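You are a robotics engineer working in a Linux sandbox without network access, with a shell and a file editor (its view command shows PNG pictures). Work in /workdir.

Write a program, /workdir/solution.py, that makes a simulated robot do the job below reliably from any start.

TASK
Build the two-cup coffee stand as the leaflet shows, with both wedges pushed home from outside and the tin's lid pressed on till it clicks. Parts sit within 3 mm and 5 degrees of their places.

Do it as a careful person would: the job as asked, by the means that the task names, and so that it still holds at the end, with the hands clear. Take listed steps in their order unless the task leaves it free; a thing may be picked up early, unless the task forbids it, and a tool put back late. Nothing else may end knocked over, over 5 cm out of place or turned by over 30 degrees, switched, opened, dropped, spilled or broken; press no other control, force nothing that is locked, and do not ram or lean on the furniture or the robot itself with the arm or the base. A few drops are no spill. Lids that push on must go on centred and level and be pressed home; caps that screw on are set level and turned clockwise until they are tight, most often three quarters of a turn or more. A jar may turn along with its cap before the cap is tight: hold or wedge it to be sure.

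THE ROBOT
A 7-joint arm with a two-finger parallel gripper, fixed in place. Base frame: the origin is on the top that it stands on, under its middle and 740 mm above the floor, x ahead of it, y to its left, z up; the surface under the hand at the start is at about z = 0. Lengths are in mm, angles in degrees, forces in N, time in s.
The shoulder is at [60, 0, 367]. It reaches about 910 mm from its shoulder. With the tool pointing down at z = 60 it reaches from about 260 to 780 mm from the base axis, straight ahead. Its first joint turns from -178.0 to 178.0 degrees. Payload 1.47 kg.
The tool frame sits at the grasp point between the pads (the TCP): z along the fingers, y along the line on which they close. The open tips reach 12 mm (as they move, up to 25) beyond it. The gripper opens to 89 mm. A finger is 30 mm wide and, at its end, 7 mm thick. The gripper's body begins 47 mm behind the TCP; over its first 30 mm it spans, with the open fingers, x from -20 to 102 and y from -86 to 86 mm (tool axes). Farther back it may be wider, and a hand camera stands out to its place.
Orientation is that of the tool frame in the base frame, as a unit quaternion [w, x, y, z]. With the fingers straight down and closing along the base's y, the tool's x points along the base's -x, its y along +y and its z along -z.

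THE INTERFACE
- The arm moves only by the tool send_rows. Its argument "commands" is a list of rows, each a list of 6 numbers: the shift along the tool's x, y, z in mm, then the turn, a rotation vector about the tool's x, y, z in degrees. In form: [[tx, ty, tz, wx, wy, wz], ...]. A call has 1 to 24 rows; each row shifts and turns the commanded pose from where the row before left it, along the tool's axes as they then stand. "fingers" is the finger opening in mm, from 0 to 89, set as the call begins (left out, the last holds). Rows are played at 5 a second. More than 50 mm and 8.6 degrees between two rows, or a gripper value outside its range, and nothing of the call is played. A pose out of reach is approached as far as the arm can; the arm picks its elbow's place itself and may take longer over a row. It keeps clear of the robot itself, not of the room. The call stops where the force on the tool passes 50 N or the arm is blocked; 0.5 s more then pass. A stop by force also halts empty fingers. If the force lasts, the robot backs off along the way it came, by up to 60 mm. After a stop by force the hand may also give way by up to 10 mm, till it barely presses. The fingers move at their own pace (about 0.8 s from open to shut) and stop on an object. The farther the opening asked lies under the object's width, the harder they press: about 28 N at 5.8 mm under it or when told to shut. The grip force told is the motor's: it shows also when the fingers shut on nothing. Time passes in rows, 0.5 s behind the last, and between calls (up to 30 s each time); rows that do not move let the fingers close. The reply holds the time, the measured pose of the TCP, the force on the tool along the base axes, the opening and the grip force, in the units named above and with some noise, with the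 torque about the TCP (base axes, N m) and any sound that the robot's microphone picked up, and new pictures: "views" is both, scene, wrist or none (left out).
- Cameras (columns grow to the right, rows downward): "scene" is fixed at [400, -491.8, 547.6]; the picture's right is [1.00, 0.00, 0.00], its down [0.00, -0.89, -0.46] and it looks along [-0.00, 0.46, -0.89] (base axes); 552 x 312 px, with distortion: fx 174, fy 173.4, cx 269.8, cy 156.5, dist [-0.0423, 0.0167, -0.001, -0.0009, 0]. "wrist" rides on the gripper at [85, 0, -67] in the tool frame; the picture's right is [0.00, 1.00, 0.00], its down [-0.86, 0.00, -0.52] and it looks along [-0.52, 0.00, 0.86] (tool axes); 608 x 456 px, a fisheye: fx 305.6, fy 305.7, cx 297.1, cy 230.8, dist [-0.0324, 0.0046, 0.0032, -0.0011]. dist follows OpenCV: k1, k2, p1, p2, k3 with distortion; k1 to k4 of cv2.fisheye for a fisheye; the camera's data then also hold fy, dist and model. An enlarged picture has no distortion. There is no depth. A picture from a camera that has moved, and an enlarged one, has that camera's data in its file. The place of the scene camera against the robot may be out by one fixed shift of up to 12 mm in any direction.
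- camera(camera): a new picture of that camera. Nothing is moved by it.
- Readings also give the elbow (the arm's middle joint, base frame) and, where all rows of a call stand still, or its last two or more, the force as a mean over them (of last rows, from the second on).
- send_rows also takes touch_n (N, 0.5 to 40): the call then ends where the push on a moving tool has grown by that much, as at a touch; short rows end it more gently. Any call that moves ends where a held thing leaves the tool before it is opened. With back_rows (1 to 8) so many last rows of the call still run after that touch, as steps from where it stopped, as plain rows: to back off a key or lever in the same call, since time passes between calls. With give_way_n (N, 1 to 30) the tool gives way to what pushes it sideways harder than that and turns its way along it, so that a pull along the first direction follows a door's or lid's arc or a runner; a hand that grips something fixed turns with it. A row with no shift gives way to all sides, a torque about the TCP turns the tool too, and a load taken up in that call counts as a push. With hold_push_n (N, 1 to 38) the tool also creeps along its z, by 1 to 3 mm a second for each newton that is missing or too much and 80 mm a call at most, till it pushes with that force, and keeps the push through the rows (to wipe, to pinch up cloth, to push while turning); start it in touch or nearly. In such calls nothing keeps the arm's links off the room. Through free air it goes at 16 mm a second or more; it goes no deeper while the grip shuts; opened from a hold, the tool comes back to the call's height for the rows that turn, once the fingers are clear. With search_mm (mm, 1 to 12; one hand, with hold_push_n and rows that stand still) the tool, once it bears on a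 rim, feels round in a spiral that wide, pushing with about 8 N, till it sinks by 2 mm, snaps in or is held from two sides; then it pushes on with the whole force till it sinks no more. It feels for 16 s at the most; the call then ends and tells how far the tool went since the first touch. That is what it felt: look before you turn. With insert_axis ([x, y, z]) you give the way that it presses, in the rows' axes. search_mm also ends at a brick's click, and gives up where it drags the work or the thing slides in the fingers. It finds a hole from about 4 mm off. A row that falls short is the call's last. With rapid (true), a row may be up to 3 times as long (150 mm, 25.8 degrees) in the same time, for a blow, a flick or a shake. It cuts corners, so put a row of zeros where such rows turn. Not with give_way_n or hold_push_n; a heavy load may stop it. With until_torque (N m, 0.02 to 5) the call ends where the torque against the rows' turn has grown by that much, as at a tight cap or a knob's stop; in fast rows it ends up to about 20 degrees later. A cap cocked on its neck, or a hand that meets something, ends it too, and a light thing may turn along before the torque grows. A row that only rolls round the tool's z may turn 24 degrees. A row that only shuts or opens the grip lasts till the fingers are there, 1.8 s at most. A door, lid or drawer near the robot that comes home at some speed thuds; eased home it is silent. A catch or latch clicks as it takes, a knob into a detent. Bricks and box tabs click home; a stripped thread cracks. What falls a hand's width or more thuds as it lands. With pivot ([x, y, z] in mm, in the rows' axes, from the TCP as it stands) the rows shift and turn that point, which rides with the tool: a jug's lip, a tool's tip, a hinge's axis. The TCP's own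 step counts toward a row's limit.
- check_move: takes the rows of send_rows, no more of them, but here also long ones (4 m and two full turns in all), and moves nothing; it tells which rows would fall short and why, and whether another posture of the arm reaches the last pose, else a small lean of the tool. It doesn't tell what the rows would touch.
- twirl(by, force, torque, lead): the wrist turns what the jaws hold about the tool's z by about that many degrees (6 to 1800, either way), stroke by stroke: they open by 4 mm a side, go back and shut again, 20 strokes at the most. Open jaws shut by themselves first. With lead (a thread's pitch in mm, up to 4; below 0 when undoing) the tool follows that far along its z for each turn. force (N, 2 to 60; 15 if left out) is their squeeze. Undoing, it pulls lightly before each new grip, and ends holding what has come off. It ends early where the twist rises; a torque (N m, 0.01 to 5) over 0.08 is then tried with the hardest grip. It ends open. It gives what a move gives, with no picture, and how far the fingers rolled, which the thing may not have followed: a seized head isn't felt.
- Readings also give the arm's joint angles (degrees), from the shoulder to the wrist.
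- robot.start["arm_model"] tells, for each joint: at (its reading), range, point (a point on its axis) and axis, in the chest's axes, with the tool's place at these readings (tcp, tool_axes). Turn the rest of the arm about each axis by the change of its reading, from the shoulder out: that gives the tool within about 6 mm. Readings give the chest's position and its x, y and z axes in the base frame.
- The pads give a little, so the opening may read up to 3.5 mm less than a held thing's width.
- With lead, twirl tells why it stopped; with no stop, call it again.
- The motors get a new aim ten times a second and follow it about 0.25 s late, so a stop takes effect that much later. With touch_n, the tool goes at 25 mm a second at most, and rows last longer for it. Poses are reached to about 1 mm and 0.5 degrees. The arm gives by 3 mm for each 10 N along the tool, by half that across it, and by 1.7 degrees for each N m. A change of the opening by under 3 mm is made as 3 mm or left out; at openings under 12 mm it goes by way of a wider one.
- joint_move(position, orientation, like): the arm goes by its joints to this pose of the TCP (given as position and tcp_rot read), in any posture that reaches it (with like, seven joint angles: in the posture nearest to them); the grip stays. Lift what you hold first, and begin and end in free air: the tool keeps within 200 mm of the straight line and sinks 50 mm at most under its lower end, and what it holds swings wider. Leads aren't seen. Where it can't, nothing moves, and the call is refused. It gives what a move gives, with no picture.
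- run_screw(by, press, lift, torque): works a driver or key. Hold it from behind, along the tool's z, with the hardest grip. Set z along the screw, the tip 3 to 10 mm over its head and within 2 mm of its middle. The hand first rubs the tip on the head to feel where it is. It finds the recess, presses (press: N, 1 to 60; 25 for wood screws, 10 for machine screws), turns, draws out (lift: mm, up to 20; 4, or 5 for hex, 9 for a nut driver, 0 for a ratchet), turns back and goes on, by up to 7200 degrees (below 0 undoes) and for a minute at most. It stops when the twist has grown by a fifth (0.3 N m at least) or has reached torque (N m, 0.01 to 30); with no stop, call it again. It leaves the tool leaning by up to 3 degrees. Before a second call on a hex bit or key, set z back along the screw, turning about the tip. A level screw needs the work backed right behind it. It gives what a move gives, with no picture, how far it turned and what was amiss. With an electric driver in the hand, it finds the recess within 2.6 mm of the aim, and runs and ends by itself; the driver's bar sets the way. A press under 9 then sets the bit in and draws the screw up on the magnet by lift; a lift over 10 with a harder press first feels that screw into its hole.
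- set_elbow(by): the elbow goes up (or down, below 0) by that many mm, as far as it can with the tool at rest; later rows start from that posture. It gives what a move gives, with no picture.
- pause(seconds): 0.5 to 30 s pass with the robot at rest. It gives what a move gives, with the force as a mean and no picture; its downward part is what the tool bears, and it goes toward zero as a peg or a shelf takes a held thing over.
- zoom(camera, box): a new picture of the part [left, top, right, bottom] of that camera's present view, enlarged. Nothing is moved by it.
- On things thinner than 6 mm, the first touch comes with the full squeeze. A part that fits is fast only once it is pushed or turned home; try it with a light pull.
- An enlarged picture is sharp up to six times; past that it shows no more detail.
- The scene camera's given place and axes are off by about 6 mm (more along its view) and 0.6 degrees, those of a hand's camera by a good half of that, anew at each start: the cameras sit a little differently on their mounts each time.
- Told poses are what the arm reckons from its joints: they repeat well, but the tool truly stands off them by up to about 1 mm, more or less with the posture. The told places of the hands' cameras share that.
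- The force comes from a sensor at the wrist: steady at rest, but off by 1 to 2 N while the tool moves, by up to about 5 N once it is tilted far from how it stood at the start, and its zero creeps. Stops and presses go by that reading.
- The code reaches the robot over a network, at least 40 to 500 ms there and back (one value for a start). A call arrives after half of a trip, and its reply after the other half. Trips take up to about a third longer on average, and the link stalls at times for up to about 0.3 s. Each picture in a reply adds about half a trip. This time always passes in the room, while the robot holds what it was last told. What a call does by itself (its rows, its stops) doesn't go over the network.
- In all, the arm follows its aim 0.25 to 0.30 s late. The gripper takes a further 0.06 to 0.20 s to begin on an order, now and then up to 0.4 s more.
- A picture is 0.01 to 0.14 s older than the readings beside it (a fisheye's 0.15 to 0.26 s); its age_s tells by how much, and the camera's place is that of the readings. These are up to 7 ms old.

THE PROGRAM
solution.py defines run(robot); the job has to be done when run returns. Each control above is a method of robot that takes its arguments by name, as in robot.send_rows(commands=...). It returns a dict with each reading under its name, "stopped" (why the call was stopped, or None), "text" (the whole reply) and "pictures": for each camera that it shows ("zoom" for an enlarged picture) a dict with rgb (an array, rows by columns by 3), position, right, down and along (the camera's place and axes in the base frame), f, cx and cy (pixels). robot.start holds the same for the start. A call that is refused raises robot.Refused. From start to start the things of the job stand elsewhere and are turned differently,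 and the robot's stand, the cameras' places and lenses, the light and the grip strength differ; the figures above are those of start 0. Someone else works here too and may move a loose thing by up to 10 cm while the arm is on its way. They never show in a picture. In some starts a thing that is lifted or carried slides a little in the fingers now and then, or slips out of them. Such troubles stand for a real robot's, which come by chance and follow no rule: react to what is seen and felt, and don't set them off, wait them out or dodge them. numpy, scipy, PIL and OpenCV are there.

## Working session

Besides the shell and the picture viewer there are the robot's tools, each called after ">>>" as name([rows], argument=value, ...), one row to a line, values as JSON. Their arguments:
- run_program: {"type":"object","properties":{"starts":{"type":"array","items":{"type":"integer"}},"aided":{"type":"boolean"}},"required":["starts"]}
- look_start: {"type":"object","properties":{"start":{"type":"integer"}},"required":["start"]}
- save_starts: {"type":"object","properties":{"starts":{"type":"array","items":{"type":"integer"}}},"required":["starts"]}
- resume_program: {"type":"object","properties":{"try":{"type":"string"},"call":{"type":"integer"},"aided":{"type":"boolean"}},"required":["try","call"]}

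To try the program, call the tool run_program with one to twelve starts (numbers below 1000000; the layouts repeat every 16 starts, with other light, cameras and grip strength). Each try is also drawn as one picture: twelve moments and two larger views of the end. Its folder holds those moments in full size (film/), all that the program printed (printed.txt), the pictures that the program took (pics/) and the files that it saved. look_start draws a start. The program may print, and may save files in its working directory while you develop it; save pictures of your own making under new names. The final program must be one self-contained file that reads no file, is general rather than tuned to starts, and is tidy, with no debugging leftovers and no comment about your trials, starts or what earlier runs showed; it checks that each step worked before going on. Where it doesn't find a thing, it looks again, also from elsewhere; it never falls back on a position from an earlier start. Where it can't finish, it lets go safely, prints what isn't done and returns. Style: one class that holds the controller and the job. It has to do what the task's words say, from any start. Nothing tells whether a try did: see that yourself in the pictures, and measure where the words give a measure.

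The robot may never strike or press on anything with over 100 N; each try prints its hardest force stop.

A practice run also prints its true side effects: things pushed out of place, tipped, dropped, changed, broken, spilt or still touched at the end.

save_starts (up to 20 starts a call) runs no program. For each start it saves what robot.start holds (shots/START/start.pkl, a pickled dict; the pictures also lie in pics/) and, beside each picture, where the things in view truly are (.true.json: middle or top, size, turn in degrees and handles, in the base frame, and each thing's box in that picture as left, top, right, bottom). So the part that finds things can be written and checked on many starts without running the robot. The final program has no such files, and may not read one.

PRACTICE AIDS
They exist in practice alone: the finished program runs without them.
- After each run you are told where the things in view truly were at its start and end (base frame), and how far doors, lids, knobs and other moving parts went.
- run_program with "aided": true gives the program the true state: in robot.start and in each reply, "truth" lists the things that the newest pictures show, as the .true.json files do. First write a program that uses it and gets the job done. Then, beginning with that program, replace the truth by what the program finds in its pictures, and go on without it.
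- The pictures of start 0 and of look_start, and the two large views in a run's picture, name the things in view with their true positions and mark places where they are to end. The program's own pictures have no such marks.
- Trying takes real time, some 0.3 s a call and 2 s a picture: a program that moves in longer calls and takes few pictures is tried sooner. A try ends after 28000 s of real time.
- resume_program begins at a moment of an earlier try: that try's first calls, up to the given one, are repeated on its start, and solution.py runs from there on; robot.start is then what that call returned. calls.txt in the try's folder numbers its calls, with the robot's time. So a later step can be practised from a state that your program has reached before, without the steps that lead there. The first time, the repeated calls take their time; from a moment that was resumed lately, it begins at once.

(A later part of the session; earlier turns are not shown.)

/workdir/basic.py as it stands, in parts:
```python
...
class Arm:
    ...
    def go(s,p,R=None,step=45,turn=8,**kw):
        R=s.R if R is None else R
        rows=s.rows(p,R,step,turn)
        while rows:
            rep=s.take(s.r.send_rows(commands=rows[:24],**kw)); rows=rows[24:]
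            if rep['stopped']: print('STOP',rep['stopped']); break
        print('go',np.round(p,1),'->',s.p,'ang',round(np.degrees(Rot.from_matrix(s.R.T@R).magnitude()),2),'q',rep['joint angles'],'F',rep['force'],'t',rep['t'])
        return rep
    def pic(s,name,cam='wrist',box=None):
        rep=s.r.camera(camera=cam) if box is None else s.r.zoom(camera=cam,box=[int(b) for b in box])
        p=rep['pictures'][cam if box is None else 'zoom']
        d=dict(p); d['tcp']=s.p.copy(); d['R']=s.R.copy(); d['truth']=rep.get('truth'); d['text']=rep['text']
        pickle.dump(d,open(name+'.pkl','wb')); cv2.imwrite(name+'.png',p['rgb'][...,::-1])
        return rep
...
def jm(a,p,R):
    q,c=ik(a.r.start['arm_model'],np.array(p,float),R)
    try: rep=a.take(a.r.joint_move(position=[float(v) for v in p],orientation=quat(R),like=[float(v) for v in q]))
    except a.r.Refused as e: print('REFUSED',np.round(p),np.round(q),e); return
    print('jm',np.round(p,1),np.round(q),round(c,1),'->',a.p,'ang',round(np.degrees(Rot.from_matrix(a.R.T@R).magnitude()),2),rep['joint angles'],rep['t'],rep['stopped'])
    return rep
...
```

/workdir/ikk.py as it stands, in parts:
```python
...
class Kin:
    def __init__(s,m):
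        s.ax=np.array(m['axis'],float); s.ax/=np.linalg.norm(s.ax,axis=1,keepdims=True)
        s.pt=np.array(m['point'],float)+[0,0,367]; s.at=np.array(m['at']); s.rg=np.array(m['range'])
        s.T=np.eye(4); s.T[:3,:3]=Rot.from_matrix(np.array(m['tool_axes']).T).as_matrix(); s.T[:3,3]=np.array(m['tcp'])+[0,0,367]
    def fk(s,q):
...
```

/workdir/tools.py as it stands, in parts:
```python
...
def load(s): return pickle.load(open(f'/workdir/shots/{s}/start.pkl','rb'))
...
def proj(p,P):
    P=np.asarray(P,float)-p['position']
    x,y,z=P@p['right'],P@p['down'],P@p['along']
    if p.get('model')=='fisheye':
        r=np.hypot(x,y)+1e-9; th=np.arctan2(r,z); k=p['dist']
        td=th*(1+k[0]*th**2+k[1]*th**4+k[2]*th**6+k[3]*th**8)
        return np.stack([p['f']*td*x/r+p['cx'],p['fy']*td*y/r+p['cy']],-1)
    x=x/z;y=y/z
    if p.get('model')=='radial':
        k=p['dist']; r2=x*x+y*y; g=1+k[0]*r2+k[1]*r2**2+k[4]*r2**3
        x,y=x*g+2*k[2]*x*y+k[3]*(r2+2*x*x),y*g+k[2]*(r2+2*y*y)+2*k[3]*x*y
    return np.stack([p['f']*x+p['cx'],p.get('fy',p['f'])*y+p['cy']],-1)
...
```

View /workdir/tmp/a.png

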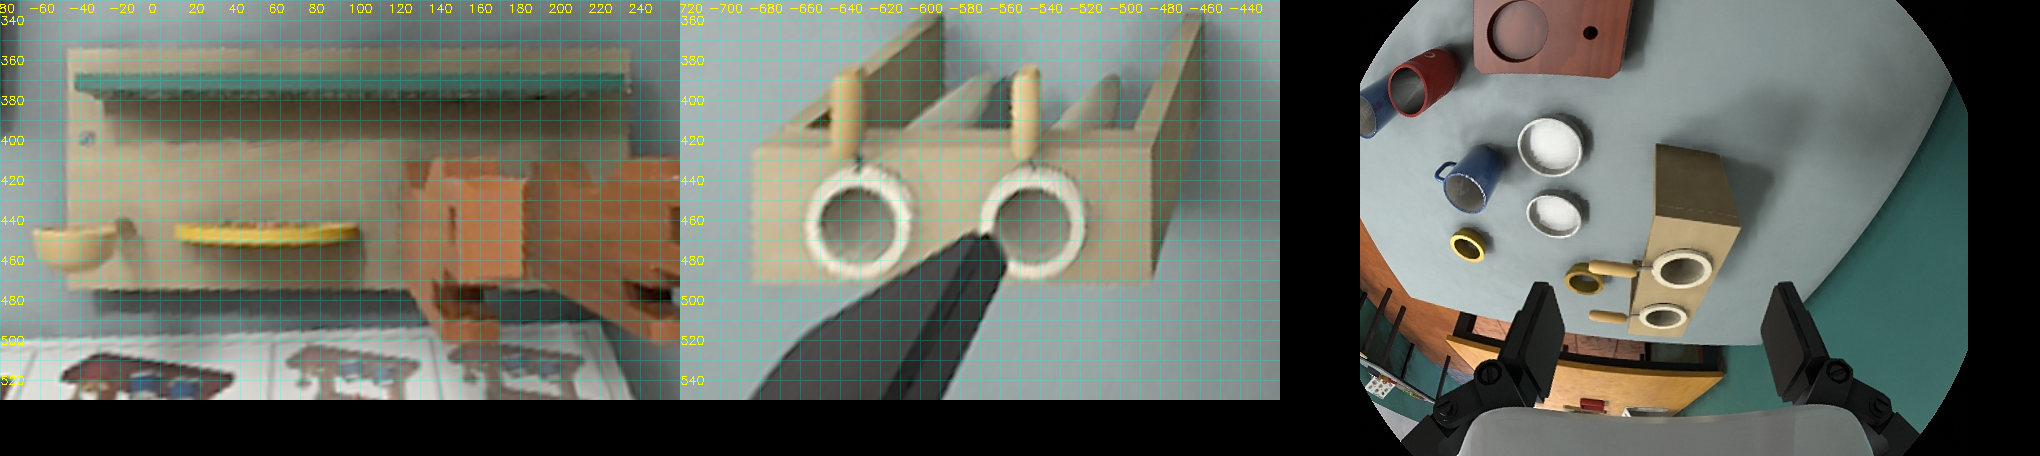

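```bash
mkdir -p /workdir/src && cd /workdir/src && cat > a_geometry.py <<'E'
"""Builds the two-cup coffee stand.

Every part is found by its colour, then measured by fitting its edges to enlarged pictures of the wrist camera,
which is first calibrated on the stand's base. A part is measured again in the hand, felt into its seat, and
checked in a last picture. Lengths are in mm, angles in degrees; poses are 4 x 4 matrices in the base frame.
"""
from functools import lru_cache
from types import SimpleNamespace as Record

import cv2
import numpy as np
from numpy.linalg import inv, norm
from scipy.ndimage import gaussian_filter1d
from scipy.spatial import ConvexHull
from scipy.spatial.transform import Rotation


# ---------------------------------------------------------------- poses

def pose(x=0, y=0, z=0, yaw=0, pitch=0, roll=0):
    T = np.eye(4)
    T[:3, :3] = Rotation.from_euler("ZYX", [yaw, pitch, roll], degrees=True).as_matrix()
    T[:3, 3] = x, y, z
    return T


def twist(six):
    """The pose made of a shift and a rotation vector."""
    T = np.eye(4)
    T[:3, :3] = Rotation.from_rotvec(six[3:], degrees=True).as_matrix()
    T[:3, 3] = six[:3]
    return T


def untwist(T):
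    return np.r_[T[:3, 3], Rotation.from_matrix(T[:3, :3]).as_rotvec(degrees=True)]


def apply(T, points):
    return np.asarray(points, float) @ T[:3, :3].T + T[:3, 3]


def shifted(T, by):
    T = T.copy()
    T[:3, 3] += by
    return T


def raised(T, by):
    return shifted(T, [0, 0, by])


def between(A, B, share):
    return A @ twist(share * untwist(inv(A) @ B))


def yaw_of(T):
    return np.degrees(np.arctan2(T[1, 0], T[0, 0]))


def tilt_of(T):
    return np.degrees(np.arccos(np.clip(T[2, 2], -1, 1)))


def wrap(angle):
    return (angle + 180) % 360 - 180


def unit(vectors):
    return vectors / (norm(vectors, axis=-1, keepdims=True) + 1e-12)


def pointing_down(yaw, lean=0):
    """The tool's attitude: camera towards yaw + 180, wrist leaning towards the camera's side."""
    return pose(yaw=yaw, pitch=-lean) @ np.diag([-1., 1., -1., 1.])


def rows_along(start, goal, pace):
    """The rows of send_rows for a straight move."""
    step = untwist(inv(start) @ goal)
    count = int(max(1, np.ceil(norm(step[:3]) / pace), np.ceil(norm(step[3:]) / 8)))
    stops = [between(start, goal, i / count) for i in range(count + 1)]
    return [untwist(inv(a) @ b).tolist() for a, b in zip(stops, stops[1:])]


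# ---------------------------------------------------------------- shapes

def ring(radius, z, x=0, y=0, sides=48):
    angles = np.arange(sides) * 2 * np.pi / sides
    return np.c_[x + radius * np.cos(angles), y + radius * np.sin(angles), np.full(sides, z)]


def lathe(*profile, sides=48):
    return np.vstack([ring(radius, z, sides=sides) for radius, z in profile])


def rect(x0, x1, y0, y1, z, chamfer=0):
    c = chamfer
    corners = [(x0 + c, y0), (x1 - c, y0), (x1, y0 + c), (x1, y1 - c), (x1 - c, y1), (x0 + c, y1), (x0, y1 - c),
               (x0, y0 + c)]
    return np.array([(x, y, z) for x, y in corners[::1 if chamfer else 2]], float)


def box(x0, x1, y0, y1, z0, z1, chamfer=0):
    return np.vstack([rect(x0, x1, y0, y1, z0, chamfer), rect(x0, x1, y0, y1, z1, chamfer)])


def prism(profile, half_width):
    return np.array([(x, side * half_width, z) for x, z in profile for side in (-1, 1)], float)


def depth_outside(points, planes):
    return (points @ planes[:, :3].T + planes[:, 3]).max(axis=1)


def solid(pieces, rims=(), step=1.5):
    """A shape of convex pieces and rims of holes, with points along its edges and the faces that meet there."""
    edges, planes = [], []
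    for owner, corners in enumerate(pieces):
        hull = ConvexHull(corners)
        planes.append(np.unique(hull.equations.round(4), axis=0))
        normals = hull.equations[:, :3]
        for face, (triangle, neighbours) in enumerate(zip(hull.simplices, hull.neighbors)):
            for opposite, other in enumerate(neighbours):
                if other > face and normals[face] @ normals[other] < 0.9999:
                    a, b = corners[np.delete(triangle, opposite)]
                    edges.append([*a, *b, *normals[face], *normals[other], owner])
    for rim in rims:
        up = unit(np.cross(rim[0] - rim.mean(0), rim[1] - rim.mean(0)))
        edges += [[*a, *b, *up, *unit(np.cross(up, b - a)), -1] for a, b in zip(rim, np.roll(rim, -1, 0))]
    edges = np.array(edges)
    counts = np.maximum(1, np.round(norm(edges[:, 3:6] - edges[:, :3], axis=1) / step)).astype(int)
    share = np.concatenate([(np.arange(n) + 0.5) / n for n in counts])[:, None]
    edges = np.repeat(edges, counts, axis=0)
    points = edges[:, :3] * (1 - share) + edges[:, 3:6] * share
    keep = np.ones(len(points), bool)
    for owner, piece in enumerate(planes):
        keep &= np.isin(edges[:, 12], (owner, -1)) | (depth_outside(points, piece) > 0.2)
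    edges, corners = edges[keep], np.vstack(pieces)
    middle = (corners.min(0) + corners.max(0)) / 2
    return Record(points=points[keep], along=unit(edges[:, 3:6] - edges[:, :3]), face=edges[:, 6:9],
                  other_face=edges[:, 9:12], rim=edges[:, 12] < 0, planes=planes, pieces=pieces, corners=corners,
                  middle=middle, radius=norm(corners - middle, axis=1).max())


def hidden(points, eye, planes, margin):
    """Which points the convex piece, grown by margin, hides from the eye."""
    slope = (eye - points) @ planes[:, :3].T
    cut = (margin - points @ planes[:, :3].T - planes[:, 3]) / np.where(np.abs(slope) < 1e-9, 1e-9, slope)
    return np.where(slope < 0, cut, 0).max(1).clip(min=0) < np.where(slope >= 0, cut, 1).min(1).clip(max=1)


def gap(shape_a, A, shape_b, B, enough):
    """About how far two shapes are apart, up to enough."""
    least = enough
    if norm(apply(A, shape_a.middle) - apply(B, shape_b.middle)) > shape_a.radius + shape_b.radius + enough:
        return least
    for one, other, T in ((shape_a, shape_b, inv(B) @ A), (shape_b, shape_a, inv(A) @ B)):
        points = apply(T, one.points[::1 + len(one.points) // 700])
        for corners, planes in zip(other.pieces, other.planes):
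            near = points[((points > corners.min(0) - least) & (points < corners.max(0) + least)).all(1)]
            if len(near):
                least = min(least, depth_outside(near, planes).min())
    return least


def tip_reach(opening):
    """How far the finger tips stand beyond the TCP."""
    return 55 * np.sqrt(1 - (0.645 - (89 - opening) / 110) ** 2) - 29.6


@lru_cache(None)
def hand_shape(opening, with_camera=True):
    tip, y = tip_reach(opening), opening / 2
    linkage = [(y + 2, tip - 42), (y + 16, tip - 42), (y + 43, tip - 72), (y + 43, tip - 86), (30, -95), (20, -55)]
    finger = [box(-15, 15, y, y + 7, tip - 42, tip), box(-9, 9, y + 7, y + 12.5, tip - 45, tip - 10),
              prism(linkage, 13)[:, [1, 0, 2]]]
    pieces = finger + [piece * [1, -1, 1] for piece in finger]
    pieces.append(np.vstack([rect(-23, 23, -51, 51, -49), rect(-36, 36, -54, 54, -150), rect(-38, 38, -38, 38, -170)]))
    if with_camera:
        pieces += [prism([(36, -135), (36, -115), (72, -78), (92, -62), (104, -72), (112, -95), (90, -108)], 16),
                   box(-62, -33, -22, 22, -128, -84), lathe((46, -170), (46, -295), sides=12)]
    return solid(pieces, step=5)


# The parts' own axes are those they have on the stand: x to its back, z up.
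def base_shape():
    rims = [ring(36.5, 0, -18, y) for y in (-10, 80)] + [rect(4.4, 39.6, y - 9.6, y + 9.6, 0) for y in (-65, 135)]
    return solid([box(-67.5, 67.5, -165, 165, -25, 0, 8)], rims + [ring(28.2, 0, -24, -126), ring(5.8, 0, 40, -126, 24)])


def board_shape():
    rims = [ring(26.5, 14, -15.5, y) for y in (-45, 45)] + [rect(1, 30, y - 9.6, y + 9.6, 14) for y in (-100, 100)]
    return solid([box(-57.5, 57.5, -130, 130, 0, 14, 7)], rims + [rect(35, 42, -20.5, 20.5, 14)])


def upright_shape():
    pieces = [box(-17, 17, -9, 9, -16, 0), prism([(-29, 0), (-29, 23), (-17, 51.5), (29, 51.5), (29, 0)], 9),
              box(-17, 29, -9, 9, 51.5, 107), prism([(-17, 107), (-29, 137), (-29, 161.5), (11.5, 161.5), (11.5, 107)], 9),
              box(11.5, 20.6, -9, 9, 107, 133.4), box(20.6, 29, -9, 9, 107, 161.5),
              np.vstack([box(-23, 5, -9, 9, 161.5, 199), rect(-20.5, 2.5, -6.5, 6.5, 203)])]
    hole = np.array([(-14.6, 9, 174.3), (-14.6, 9, 189.3), (-3.6, 9, 189.3), (-3.6, 9, 174.3)])
    return solid(pieces, [hole, hole[::-1] * [1, -1, 1]])


def crest_shape():
    arc = [(45 * np.cos(a), 7.4 + 39.7 * np.sin(a)) for a in np.linspace(0, np.pi, 15)]
    return solid([prism([(-45, 0), (45, 0)] + arc, 3)[:, [1, 0, 2]], box(-3, 3, -20, 20, -12, 0)])


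def sock_shape():
    handle = np.vstack([ring(r, x, 9, 0, 16) for r, x in ((4, -40), (6, -43), (6, -77), (4, -80))])[:, [2, 1, 0]]
    return solid([lathe((27, 0), (27, 3), (24, 4.5)), handle], [ring(19.4, 4.5)])


SHAPES = {
    "base": base_shape(),
    "dish": solid([lathe((34, 0), (35, 15))], [ring(31.9, 15)]),
    "cup": solid([lathe((27.5, 0), (28, 58)), box(-49, -28, -3, 3, 18, 48)], [ring(24.9, 58)]),
    "tin": solid([lathe((27, 0), (27, 62))], [ring(23.9, 62)]),
    "scoop": solid([lathe((5, 0), (5, 81), sides=24),
                    lathe((17, -4.9), (15, 5.1), (7.9, 11.2), sides=32)[:, [2, 1, 0]] + [0, 0, 97.6]]),
    "lid": solid([lathe((28, 6), (28, 10.2)), lathe((8, 10.2), (10.1, 26.2), (3, 28), sides=24),
                  lathe((23, 0), (23.5, 6))]),
    "upright": upright_shape(),
    "rail": solid([box(-4, 4, -126, 126, 20, 48), box(-4, 4, -90.5, 90.5, 0, 20), box(-4, 4, 109.5, 126, 0, 20),
                   box(-4, 4, -126, -109.5, 0, 20)]),
    "board": board_shape(),
    "wedge": solid([box(-16, 0, -7, 7, 0, 24), np.vstack([prism([(0, 0), (0, 12.7), (29.1, 0), (29.1, 9.6)], 5.1),
                                                          prism([(36.2, 0), (36.2, 7.1)], 3)])], step=1),
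    "crest": crest_shape(),
    "collar": solid([lathe((30, 12), (30, 21)), lathe((24.7, 0), (26, 12))], [ring(22.9, 21)]),
    "sock": sock_shape(),
    "parts rack": solid([box(-20, 100, -140, 140, -12, 10)], step=5),
    "sock rack": solid([box(-35, 35, -100, 100, -110, 0)], step=5),
    "robot": solid([box(-142, 152, -142, 232, 62, 112), box(-110, 110, -100, 190, 0, 62),
                    lathe((70, 112), (70, 430), sides=16) + [60, 0, 0]], step=8),
}
ROUND = ("dish", "tin", "lid", "collar")
BASE_TOP = 27.8
SHOULDER = np.array([60., 0., 367.])

# Each part's kind and its place, seen from the middle of the base's top, in the leaflet's order.
STEPS = [
    ("dish", pose(-18, 80, -2.5)), ("dish", pose(-18, -10, -2.5)),
    ("cup", pose(-18, 80, 0.5)), ("cup", pose(-18, -10, 0.5)),
    ("tin", pose(-24, -126, -8)),
    ("scoop", pose(40, -126, -20)), ("lid", pose(-24, -126, 48)),
    ("upright", pose(22, -65, 0)), ("upright", pose(22, 135, 0)),
    ("rail", pose(38, 35, 113.5)),
    ("board", pose(-2.5, 35, 161.5)),
    ("wedge", pose(12.9, 146, 175.5, -90)), ("wedge", pose(12.9, -76, 175.5, 90)),
    ("crest", pose(36, 35, 175.5)),
    ("collar", pose(-18, 80, 163.5)), ("collar", pose(-18, -10, 163.5)),
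    ("sock", pose(-18, 80, 184.5)), ("sock", pose(-18, -10, 184.5)),
]

# How a kind goes in: how deep, what part of it leads, and the push that sends it home.
FITS = {
    "dish": Record(depth=3, lead=0, push=5),
    "cup": Record(depth=13, lead=0, push=5),
    "tin": Record(depth=8, lead=0, push=8),
    "scoop": Record(depth=20, lead=0, push=8),
    "lid": Record(depth=6, lead=0, push=36),
    "upright": Record(depth=16, lead=-16, push=20),
    "rail": Record(depth=48, lead=0, push=15),
    "board": Record(depth=42, lead=0, push=15),
    "wedge": Record(depth=30, lead=0, push=36),
    "crest": Record(depth=12, lead=-12, push=15),
    "collar": Record(depth=12, lead=0, push=15),
    "sock": Record(depth=92, lead=-20, push=4),
}


def grips_for(kind):
    """The ways to hold a kind, best first. Those that are not final serve only to fetch it to a better spot."""
    def ways(tips, width, opening, yaws, leans=(0,), cost=0, final=True):
        return [Record(T=pose(*tips) @ pointing_down(yaw, lean) @ pose(z=-tip_reach(width - 2)), width=width,
                       opening=opening, lean=lean, final=final,
                       cost=cost + abs(lean) / 3 + (0 if kind in ROUND else 4 * rank))
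                for rank, yaw in enumerate(yaws) for lean in leans]

    around = range(0, 360, 15)
    steep = (20, -20, 30, -30, 40, -40, 50, -50, 58, -58)
    if kind == "dish":
        grips = ways((0, 0, 7), 70, 84, around) + ways((0, 0, 8), 70, 84, around, (-15, 15, -25, 25), 30, False)
    elif kind == "cup":
        grips = ways((0, 0, 30), 56, 72, (0, 180), (0, 15, -15, 30, -30))
    elif kind == "tin":
        grips = ways((0, 0, 32), 54, 72, around, (0, 15, -15, 30, -30))
    elif kind == "scoop":
        grips = ways((3.1, 0, 84), 16, 32, (90, -90))
    elif kind == "lid":
        grips = ways((0, 0, 12), 20, 36, around) + ways((0, 0, 18), 20, 36, around, (20, -20, 30, -30), 30, False)
    elif kind == "upright":
        grips = ways((-9, 0, 170), 18, 36, (180, 0))
    elif kind == "rail":
        grips = ways((0, 30, 28), 8, 26, (-90,)) + ways((0, -30, 28), 8, 26, (90,))
    elif kind == "board":
        grips = ways((-15.5, 0, 2), 46, 60, (180, 0)) + ways((-15.5, 0, 8.5), 46, 60, (180, 0), (25, -25), 30, False)
    elif kind == "wedge":
        grips = (ways((-8, 0, 14.5), 16, 30, (90, -90)) + ways((-8, 0, 15), 14, 30, (0, 180), (0,) + steep, 30, False)
                 + ways((-8, 0, 18), 16, 30, (90, -90), steep[:4], 36, False))
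    elif kind == "crest":
        grips = ways((0, 0, 22), 6, 24, (90, -90))
    elif kind == "collar":
        grips = ways((0, 0, 13), 60, 76, around) + ways((0, 0, 12), 60, 76, around, (-15, 15, -25, 25, -32, 32), 30, False)
    else:
        grips = ways((-58, 0, 0), 12, 30, (180, 0), (0, -15, 15, -25, 25))
    return sorted(grips, key=lambda grip: grip.cost)
E
cat > b_vision.py <<'E'


# ---------------------------------------------------------------- pictures

def camera_pose(picture):
    T = np.eye(4)
    T[:3, :3] = Rotation.from_matrix(np.c_[picture["right"], picture["down"], picture["along"]]).as_matrix()
    T[:3, 3] = picture["position"]
    return T


def project(lens, camera, points):
    """The pixels of points, through the fisheye or in an enlarged picture."""
    local = (np.asarray(points, float) - camera[:3, 3]) @ camera[:3, :3]
    flat, depth = local[..., :2], local[..., 2:]
    if lens.get("model") == "fisheye":
        angle = np.arctan2(norm(flat, axis=-1, keepdims=True), depth)
        flat = unit(flat) * angle * np.polyval([*lens["dist"][::-1], 1], angle ** 2)
    else:
        flat = flat / np.maximum(depth, 1)
    return flat * [lens["f"], lens.get("fy", lens["f"])] + [lens["cx"], lens["cy"]]


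def inside(view, pixels, border=5):
    return ((pixels > border) & (pixels < np.array(view.rgb.shape[1::-1]) - 1 - border)).all(-1)


def sample(image, pixels):
    pixels = pixels.astype(np.float32)
    return cv2.remap(image, pixels[..., 0], pixels[..., 1], cv2.INTER_LINEAR, borderMode=cv2.BORDER_REPLICATE)


def outline(shape, T, view, blockers):
    """The edge points of a shape that the view shows, and the directions across and along the edges."""
    eye = apply(inv(T), view.camera[:3, 3])
    sight = unit(eye - shape.points)
    facing, other = (sight * shape.face).sum(1), (sight * shape.other_face).sum(1)
    crease = (facing > 0) & (other > 0) & ((shape.face * shape.other_face).sum(1) < 0.6)
    across = np.cross(shape.along, sight)
    seen = np.flatnonzero(np.where(shape.rim, facing > 0.05, (facing * other < 0) | crease)
                          & (norm(across, axis=1) > 0.2) & (apply(T, shape.points)[:, 2] > -0.5)
                          & inside(view, project(view.lens, view.camera, apply(T, shape.points))))
    for planes in shape.planes:
        seen = seen[~hidden(shape.points[seen], eye, planes, -0.15)]
    for blocker, B, margin in blockers:
        points, eye = apply(inv(B) @ T, shape.points[seen]), apply(inv(B), view.camera[:3, 3])
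        near = np.flatnonzero(norm(np.cross(unit(points - eye), blocker.middle - eye), axis=1) < blocker.radius + margin)
        covered = np.zeros(len(seen), bool)
        for planes in blocker.planes if len(near) else ():
            covered[near] |= hidden(points[near], eye, planes, margin)
        seen = seen[~covered]
    return shape.points[seen], unit(across[seen]), shape.along[seen]


def edge_offsets(view, points, across, along, doubt):
    """How far across each edge point the likeliest edge of the picture lies, and how clear that is."""
    step = 0.1
    offsets = np.arange(-2.5 * doubt - 0.5, 2.5 * doubt + 0.51, step)
    lines = points[:, None] + offsets[:, None] * across[:, None]
    colours = np.mean([sample(view.log, project(view.lens, view.camera, lines + side * along[:, None]))
                       for side in (-0.5, 0, 0.5)], axis=0)
    blur = max(0.12, 0.7 * np.median(norm(points - view.camera[:3, 3], axis=1)) / view.lens["f"]) / step
    slope = gaussian_filter1d(colours, blur, axis=1, order=1) * blur * 2.5
    light = slope.mean(2)
    strength = np.sqrt(light ** 2 + 3 * ((slope - light[..., None]) ** 2).sum(2))
    middle = strength[:, 1:-1]
    peak = (middle > strength[:, :-2]) & (middle >= strength[:, 2:]) & (middle > 0.025)
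    score = peak * middle / (middle + 0.1) * np.exp(-0.5 * (offsets[1:-1] / doubt) ** 2)
    best = score.argmax(1) + 1
    before, top, after = (strength[np.arange(len(best)), best + i] for i in (-1, 0, 1))
    between_steps = np.clip(0.5 * (before - after) / (before - 2 * top + after - 1e-9), -0.5, 0.5)
    return offsets[best] + step * between_steps, score.max(1)


def edge_maps(view, pixel_size):
    """For eight directions, how clear an edge runs across it near each pixel; and the maps' scale."""
    scale = min(1.0, pixel_size / 0.5)
    image = cv2.GaussianBlur(cv2.resize(view.log, None, fx=scale, fy=scale, interpolation=cv2.INTER_AREA), (0, 0), 0.8)
    light = image.mean(2, keepdims=True)
    image = np.dstack([light, 1.7 * (image - light)])
    dx, dy = cv2.Sobel(image, -1, 1, 0) / 3, cv2.Sobel(image, -1, 0, 1) / 3
    slopes = [norm(np.float32(np.cos(a)) * dx + np.float32(np.sin(a)) * dy, axis=2) for a in np.arange(8) * np.pi / 8]
    maps = []
    for i in range(8):
        strength = np.maximum(slopes[i] - slopes[(i + 4) % 8] - 0.015, 0)
        maps.append(cv2.GaussianBlur(cv2.dilate(strength / (strength + 0.07), np.ones((3, 3))), (0, 0), 1))
    return np.array(maps), scale
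E
cat > c_class.py <<'E'


class CoffeeStand:
    """The controller and the job."""

    def __init__(self, robot):
        self.robot = robot
        model = robot.start["arm_model"]
        chest = np.array(robot.start["chest position"], float)
        self.arm = Record(axes=unit(np.array(model["axis"], float)), points=np.array(model["point"]) + chest,
                          at=np.array(model["at"]), limits=np.array(model["range"]), tool=pose(*(model["tcp"] + chest)))
        self.arm.tool[:3, :3] = Rotation.from_matrix(np.array(model["tool_axes"]).T).as_matrix()
        self.note(robot.start)
        self.aim = self.tool
        self.fisheye = robot.start["pictures"]["wrist"]
        self.mounts = [inv(self.tool) @ camera_pose(self.fisheye)]
        self.camera_error = np.zeros(6)
        self.things = [self.thing("robot", pose())]
        self.base = None
        self.held = None

    @staticmethod
    def thing(kind, T, loose=False):
        return Record(kind=kind, shape=SHAPES[kind], T=T, loose=loose, place=None)

    # ------------------------------------------------------------ the arm's reach

    def forward(self, joints):
        """The tool's pose at these joint angles, and a point on each joint's axis and its direction."""
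        T, points, axes = np.eye(4), [], []
        turns = Rotation.from_rotvec(self.arm.axes * (joints - self.arm.at)[:, None], degrees=True).as_matrix()
        for axis, point, turn in zip(self.arm.axes, self.arm.points, turns):
            points.append(apply(T, point))
            axes.append(T[:3, :3] @ axis)
            link = np.eye(4)
            link[:3, :3], link[:3, 3] = turn, point - turn @ point
            T = T @ link
        return T @ self.arm.tool, np.array(points), np.array(axes)

    def posture(self, T):
        """Joint angles for a pose, with the elbow up and room left at every joint; None where there are none."""
        low, high = self.arm.limits.T
        wrist = apply(T, [0, 0, -247]) - SHOULDER
        bearing = np.degrees(np.arctan2(wrist[1], wrist[0]))
        joints = np.array([bearing, 0, 0, 125, 0, 45, wrap(bearing + 90 - yaw_of(T @ pose(yaw=90)) + 180)])
        joints = np.clip(joints, low + 10, high - 10)
        for _ in range(40):
            tool, points, axes = self.forward(joints)
            error = np.r_[T[:3, 3] - tool[:3, 3], 3.5 * untwist(T @ inv(tool))[3:]]
            jacobian = np.radians(np.vstack([np.cross(axes, tool[:3, 3] - points).T, 200 * axes.T]))
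            wish = np.array([*joints[:2], 0, *joints[3:6], np.clip(joints[6], low[6] + 25, high[6] - 25)])
            weight = np.where(wish != joints, 0.01, 0)
            step = np.linalg.solve(jacobian.T @ jacobian + np.diag(weight + 0.004),
                                   jacobian.T @ error + weight * (wish - joints))
            joints = np.clip(joints + step * min(1, 20 / np.abs(step).max()), low, high)
            if np.abs(step).max() < 0.2:
                break
        roomy = (np.minimum(joints - low, high - joints) > [10, 10, 10, 6, 60, 10, 12]).all() and joints[3] > 44
        return joints if roomy and norm(error) < 2 else None

    def within_reach(self, T):
        """The pose, moved to or from the shoulder as far as the arm needs."""
        outward = unit((T[:3, 3] - SHOULDER) * [1, 1, 0])
        if norm((T[:3, 3] - SHOULDER)[:2]) > 450:
            outward = -outward
        for way in range(0, 200, 15):
            if self.posture(shifted(T, way * outward)) is not None:
                return shifted(T, way * outward)
        return None

    def room(self, shape, T, others, enough=25):
        """The least gap between a shape and the other things."""
        for other in others:
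            enough = gap(shape, T, other.shape, other.T, enough)
        return enough

    def others(self, *parts):
        return [thing for thing in self.things if not any(thing is part for part in parts)]

    # ------------------------------------------------------------ moves

    def note(self, reply):
        w, x, y, z = reply["tcp_rot"]
        self.tool = pose(*reply["position"])
        self.tool[:3, :3] = Rotation.from_quat([x, y, z, w]).as_matrix()
        self.width = reply["gripper_width"]
        self.force = np.array(reply["force"], float)
        self.reply = reply

    def send(self, rows, **options):
        self.note(self.robot.send_rows(commands=rows, **options))
        self.carry_along()

    def carry_along(self):
        """Keeps the held part's pose up to date, and notices when it has left the fingers."""
        if self.held:
            self.held.part.T = self.tool @ self.held.T
            if self.width < self.held.width - max(2.5, 0.3 * self.held.width):
                part, self.held, self.aim = self.held.part, None, self.tool
                raise RuntimeError(f"the {part.kind} slipped out of the fingers")

    def move(self, goal, touch=None, pace=40):
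        """Moves straight to the goal, with touch only till the push has grown by so much. True if it got there."""
        start, rows = self.aim, rows_along(self.aim, goal, pace) + [[0.0] * 6]
        for first in range(0, len(rows), 24):
            self.send(rows[first:first + 24], **({"touch_n": touch} if touch else {}))
            if self.reply["stopped"] or norm(self.tool[:3, 3] - goal[:3, 3]) > 6 and first + 24 >= len(rows):
                way = goal[:3, 3] - start[:3, 3]
                self.aim = between(start, goal, np.clip((self.tool - start)[:3, 3] @ way / (way @ way + 1e-9), 0, 1))
                if norm((self.aim - self.tool)[:3, 3]) > 3:
                    self.aim = self.tool
                return False
        self.aim = goal
        return True

    def go(self, goal, touch=None, pace=40):
        """A move through what should be free air."""
        start = self.aim
        if not self.move(goal, touch, pace):
            reason = self.reply["stopped"] or "out of reach"
            self.move(shifted(self.aim, 15 * unit((start - goal)[:3, 3])))
            raise RuntimeError(f"a move ended early: {reason}")

    def fingers(self, opening):
        self.send([[0.0] * 6] * 2, fingers=float(np.clip(opening, 0, 89)))

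    def hang(self, T):
        """How far the hand and what it holds reach below the TCP."""
        points = hand_shape(20).corners
        if self.held:
            points = np.vstack([points, apply(self.held.T, self.held.part.shape.corners)])
        return T[2, 3] - apply(T, points)[:, 2].min()

    def travel(self, goal):
        """Goes to a pose in free air, over everything that stands near the way."""
        start, way = self.aim[:2, 3], (goal - self.aim)[:2, 3]
        height = 120.0
        for thing in self.others(self.things[0], self.held and self.held.part):
            middle = apply(thing.T, thing.shape.middle)[:2]
            nearest = start + way * np.clip((middle - start) @ way / (way @ way + 1e-9), 0, 1)
            if norm(middle - nearest) < 170 + thing.shape.radius:
                height = max(height, apply(thing.T, thing.shape.corners)[:, 2].max())
        height += 35 + max(self.hang(self.aim), self.hang(goal))
        up, over = (self.within_reach(raised(T, max(0, height - T[2, 3]))) for T in (self.aim, goal))
        if over is None:
            raise RuntimeError("a pose is out of reach")
        if up is not None and up[2, 3] > self.aim[2, 3] + 1:
            self.go(up)
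        self.swing(over)
        self.go(goal)

    def swing(self, goal, tries=2):
        """Goes by the joints; where the arm finds no way, in two halves."""
        x, y, z, w = Rotation.from_matrix(goal[:3, :3]).as_quat()
        joints = self.posture(goal)
        if joints is None:
            raise RuntimeError("a pose is out of reach")
        try:
            self.note(self.robot.joint_move(position=goal[:3, 3].tolist(), orientation=[w, x, y, z], like=joints.tolist()))
        except self.robot.Refused as refusal:
            if not tries:
                raise RuntimeError(f"the arm finds no way: {refusal}") from None
            half = self.forward((joints + self.reply["joint angles"]) / 2)[0]
            half = self.within_reach(raised(half, max(0, min(goal[2, 3], self.aim[2, 3]) - half[2, 3])))
            if half is not None:
                self.swing(half, tries - 1)
            self.swing(goal, tries - 1)
            return
        self.aim = self.tool if self.reply["stopped"] else goal
        self.carry_along()
        if self.reply["stopped"]:
            raise RuntimeError(f"a move ended early: {self.reply['stopped']}")

    # ------------------------------------------------------------ looking

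    def mount(self):
        """Where the camera is told to be on the tool."""
        return twist(np.mean([untwist(mount) for mount in self.mounts], axis=0))

    def snap(self, centre=None, radius=None):
        """A picture of the wrist camera: the whole, or enlarged to show so much round a point."""
        if centre is None:
            picture = self.robot.camera(camera="wrist")["pictures"]["wrist"]
        else:
            camera = self.tool @ self.mount() @ twist(self.camera_error)
            height, width = self.fisheye["rgb"].shape[:2]
            half = np.clip(self.fisheye["f"] * np.arctan(radius / norm(centre - camera[:3, 3])), 30, 200)
            u, v = np.clip(project(self.fisheye, camera, centre), half, [width - 1 - half, height - 1 - half])
            corners = [int(u - half), int(v - half), int(u + half), int(v + half)]
            picture = self.robot.zoom(camera="wrist", box=corners)["pictures"]["zoom"]
        told = camera_pose(picture)
        return Record(lens=picture, rgb=picture["rgb"], log=np.log(picture["rgb"].astype(np.float32) + 25), told=told,
                      camera=told @ twist(self.camera_error), tool=self.tool, width=self.width)

    def close_up(self, part, margin=8):
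        return self.snap(apply(part.T, part.shape.middle), part.shape.radius + margin)

    def viewpoint(self, point, yaw, lean, distance):
        """The tool's pose that shows a point from so far, a little over the picture's middle."""
        T = pointing_down(yaw, lean)
        sight = (T @ self.mount())[:3, :3] @ [0, -0.17, 0.985]
        return shifted(T, point - distance * sight - apply(T, self.mount()[:3, 3]))

    def overlook(self, point, side=0):
        """Takes the camera high over a point of the table, with side more from one side."""
        offset = point - SHOULDER
        bearing, reach = np.degrees(np.arctan2(offset[1], offset[0])), norm(offset[:2])
        lean = np.interp(reach, [150, 450, 800], [10, -15, -40]) if not side else np.interp(reach, [500, 800], [0, -20])
        goal = self.viewpoint(point, bearing + 180 + side, lean, 330)
        goal = self.within_reach(raised(goal, max(0, 285 - goal[2, 3])))
        if goal is None:
            raise RuntimeError("a viewpoint is out of reach")
        self.travel(goal)

    def blockers(self, part, view):
        hand = hand_shape(round(view.width + (2 if self.held else 0)), False)
        return [(hand, view.tool, 1.5)] + [(other.shape, other.T, 0.7) for other in self.others(part)[1:]]

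    def fit(self, part, T, views, frame, spread, doubts=(1.5, 1, 0.7, 0.5, 0.35, 0.3), calibrate=False):
        """Moves a pose till the part's edges lie on those of the views; gives it and the share of edges that do.

        The pose changes in the axes of frame, in each of its six ways by about spread at most.
        """
        start, change, error = T, np.zeros(6), self.camera_error.copy()
        stiffness = 1 / np.maximum(np.r_[spread, np.array([8, 8, 8, 1, 1, 1]) * calibrate], 1e-4) ** 2
        for turn, doubt in enumerate(doubts):
            if turn % 3 == 0:
                outlines = [outline(part.shape, T, view, self.blockers(part, view)) for view in views]
            slopes, offsets, weights = [], [], []
            for view, (points, across, along) in zip(views, outlines):
                if len(points) < 12:
                    continue
                points, across, along = apply(T, points), across @ T[:3, :3].T, along @ T[:3, :3].T
                offset, weight = edge_offsets(view, points, across, along, doubt)
                slopes.append(np.hstack([sign * lever @ about[:3, :3] for sign, about in ((1, frame), (-1, view.camera))
                                         for lever in (across, np.radians(np.cross(points - about[:3, 3], across)))]))
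                offsets.append(offset)
                weights.append(weight * 400 / len(points))
            if not slopes:
                return start, 0.0
            slopes, offsets, weights = np.vstack(slopes), np.concatenate(offsets), np.concatenate(weights)
            step = np.zeros(12)
            for _ in range(4):
                trust = weights / (1 + ((offsets - slopes @ step) / (0.5 * doubt)) ** 2)
                step = np.linalg.solve(slopes.T @ (slopes * trust[:, None]) + np.diag(stiffness),
                                       slopes.T @ (trust * offsets) - stiffness * np.r_[change, error * calibrate])
            change += step[:6]
            T = frame @ twist(change) @ inv(frame) @ start
            if calibrate:
                self.camera_error = error = error + step[6:]
                for view in views:
                    view.camera = view.told @ twist(error)
        return T, np.mean((np.abs(offsets - slopes @ step) < 0.4) & (weights > 0))

    def search(self, part, view, frame, reach, turns):
        """The likeliest few poses of a part that may have shifted in frame's xy plane and turned about its z."""
        distance = norm(apply(part.T, part.shape.middle) - view.camera[:3, 3])
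        maps, scale = edge_maps(view, distance / view.lens["f"])
        steps = np.arange(-reach, reach + 0.1, 1.0)
        shifts = np.stack(np.meshgrid(steps, steps), -1).reshape(-1, 2)
        found = []
        for turn in turns:
            T = frame @ pose(yaw=turn) @ inv(frame) @ part.T
            points, across, _ = outline(part.shape, T, view, self.blockers(part, view))
            if len(points) < 12:
                continue
            every = 1 + len(points) // 200
            points, across = apply(T, points[::every]), across[::every] @ T[:3, :3].T
            pixels = project(view.lens, view.camera, points)
            normal, by_x, by_y = (project(view.lens, view.camera, points + way) - pixels
                                  for way in (across, frame[:3, 0], frame[:3, 1]))
            direction = np.round(np.arctan2(normal[:, 1], normal[:, 0]) * 8 / np.pi).astype(int) % 8
            moved = (pixels + 0.5 + shifts[:, None, :1] * by_x + shifts[:, None, 1:] * by_y) * scale
            u, v = np.moveaxis(np.clip(moved, 0, np.array(maps.shape[:0:-1]) - 1).astype(int), -1, 0)
            scores = maps[direction, v, u].mean(1) - 0.04 * norm(shifts, axis=1) / reach
            for _ in range(2):
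                best = scores.argmax()
                found.append((scores[best], shifted(T, frame[:3, :2] @ shifts[best])))
                scores[norm(shifts - shifts[best], axis=1) < 2.5] = -1
        return [T for _, T in sorted(found, key=lambda pair: -pair[0])[:4]]

    def measure(self, part, view, reach=5, turns=(0,), spread=(3, 3, 0, 0, 0, 3), frame=None):
        """Updates a part's pose from a view. False if its edges are not there."""
        frame = pose(*apply(part.T, part.shape.middle)) if frame is None else frame
        starts = [part.T] + (self.search(part, view, frame, reach, turns) if reach else [])
        fits = [self.fit(part, T, [view], frame, spread) for T in starts]
        T, share = max(fits, key=lambda fit: fit[1] + 0.03 * (fit is fits[0]))
        self.last_fit = Record(T=T, share=share)
        if share < 0.45:
            return False
        part.T = T
        return True

    def calibrate(self):
        """Finds how the camera truly sits on the hand, from views of the base all round."""
        base, views = self.base, []
        offset = base.T[:3, 3] - SHOULDER
        bearing = np.degrees(np.arctan2(offset[1], offset[0]))
        for side, lean, distance in ((-125, 0, 350), (-50, 12, 380), (20, -25, 330), (115, -10, 340)):
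            goal = self.within_reach(self.viewpoint(base.T[:3, 3], bearing + 180 + side, lean, distance))
            if goal is None:
                continue
            self.travel(goal)
            views += [self.snap(apply(base.T, [0, y, 0]), 112) for y in (-80, 80)]
            self.mounts.append(inv(self.tool) @ views[-1].told)
        base.T, share = self.fit(base, base.T, views, base.T, (20, 20, 0.2, 0, 0, 5),
                                 (5, 5, 4, 3, 3, 2, 2, 1.5, 1, 1, 0.7, 0.5, 0.4, 0.3, 0.3), calibrate=True)
        self.last_fit = Record(T=base.T, share=share)
        if share < 0.45:
            raise RuntimeError("the camera could not be calibrated on the base")
E
cd /workdir && cat src/a_geometry.py src/b_vision.py src/c_class.py > tmp/core.py && python - <<'E'
import sys,time; sys.path.insert(0,'tmp')
t=time.time()
from core import *
from tools import load
print(time.time()-t,{k:len(v.points) for k,v in SHAPES.items()},len(hand_shape(30).points))
np.set_printoptions(precision=0,suppress=True,linewidth=200)
c=CoffeeStand(Record(start=load(0)))
t=time.time()
for p,y,l in (((300,-200,200),180,0),((300,-200,200),0,0),((300,-200,200),90,0),((300,-100,60),0,0),((300,0,60),0,0),((300,0,60),10,0),((359,-718,20),113,-25),((359,-718,20),113,-32),((180,-13,40),180,30),((180,-13,40),0,-30),((180,-13,40),20,-40),((124,-131,30),-90,-50),((124,-131,30),90,50),((402,-628,230),180,-25)):
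    print(p,y,l,c.posture(shifted(pointing_down(y,l),p)))
print(time.time()-t)
E
```

```text
0.5088460445404053 {'base': 1904, 'dish': 912, 'cup': 2301, 'tin': 2256, 'scoop': 1910, 'lid': 1080, 'upright': 1084, 'rail': 946, 'board': 1436, 'wedge': 408, 'crest': 430, 'collar': 1152, 'sock': 1104, 'parts rack': 336, 'sock rack': 304, 'robot': 1208} 1121
(300, -200, 200) 180 0 [-40. -18.   0. 159.  -0.  40. -40.]
(300, -200, 200) 0 0 [-40. -18.   0. 159.  -0.  40. 140.]
(300, -200, 200) 90 0 [-40. -18.   0. 159.  -0.  40.  50.]
(300, -100, 60) 0 0 [-18.   9.  -1. 169.  10.   1. 150.]
(300, 0, 60) 0 0 [ -14.    9.    3.  171.  -40.    1. -152.]
(300, 0, 60) 10 0 [  8.   8.   0. 172.  29.  -0. 150.]
(359, -718, 20) 113 -25 [-67.  77.   0.  55.   0.  23.  -1.]
(359, -718, 20) 113 -32 [-67.  75.   0.  63.   1.  10.  -1.]
(180, -13, 40) 180 30 [ -4.  14.  -0. 169.  -5.  26.   1.]
(180, -13, 40) 0 -30 None
(180, -13, 40) 20 -40 None
(124, -131, 30) -90 -50 None
(124, -131, 30) 90 50 [-77.  32.   0. 148.  13.  50.   0.]
(402, -628, 230) 180 -25 [-68.  48.   0.  66.  27.  58. -81.]
0.022877216339111328
```

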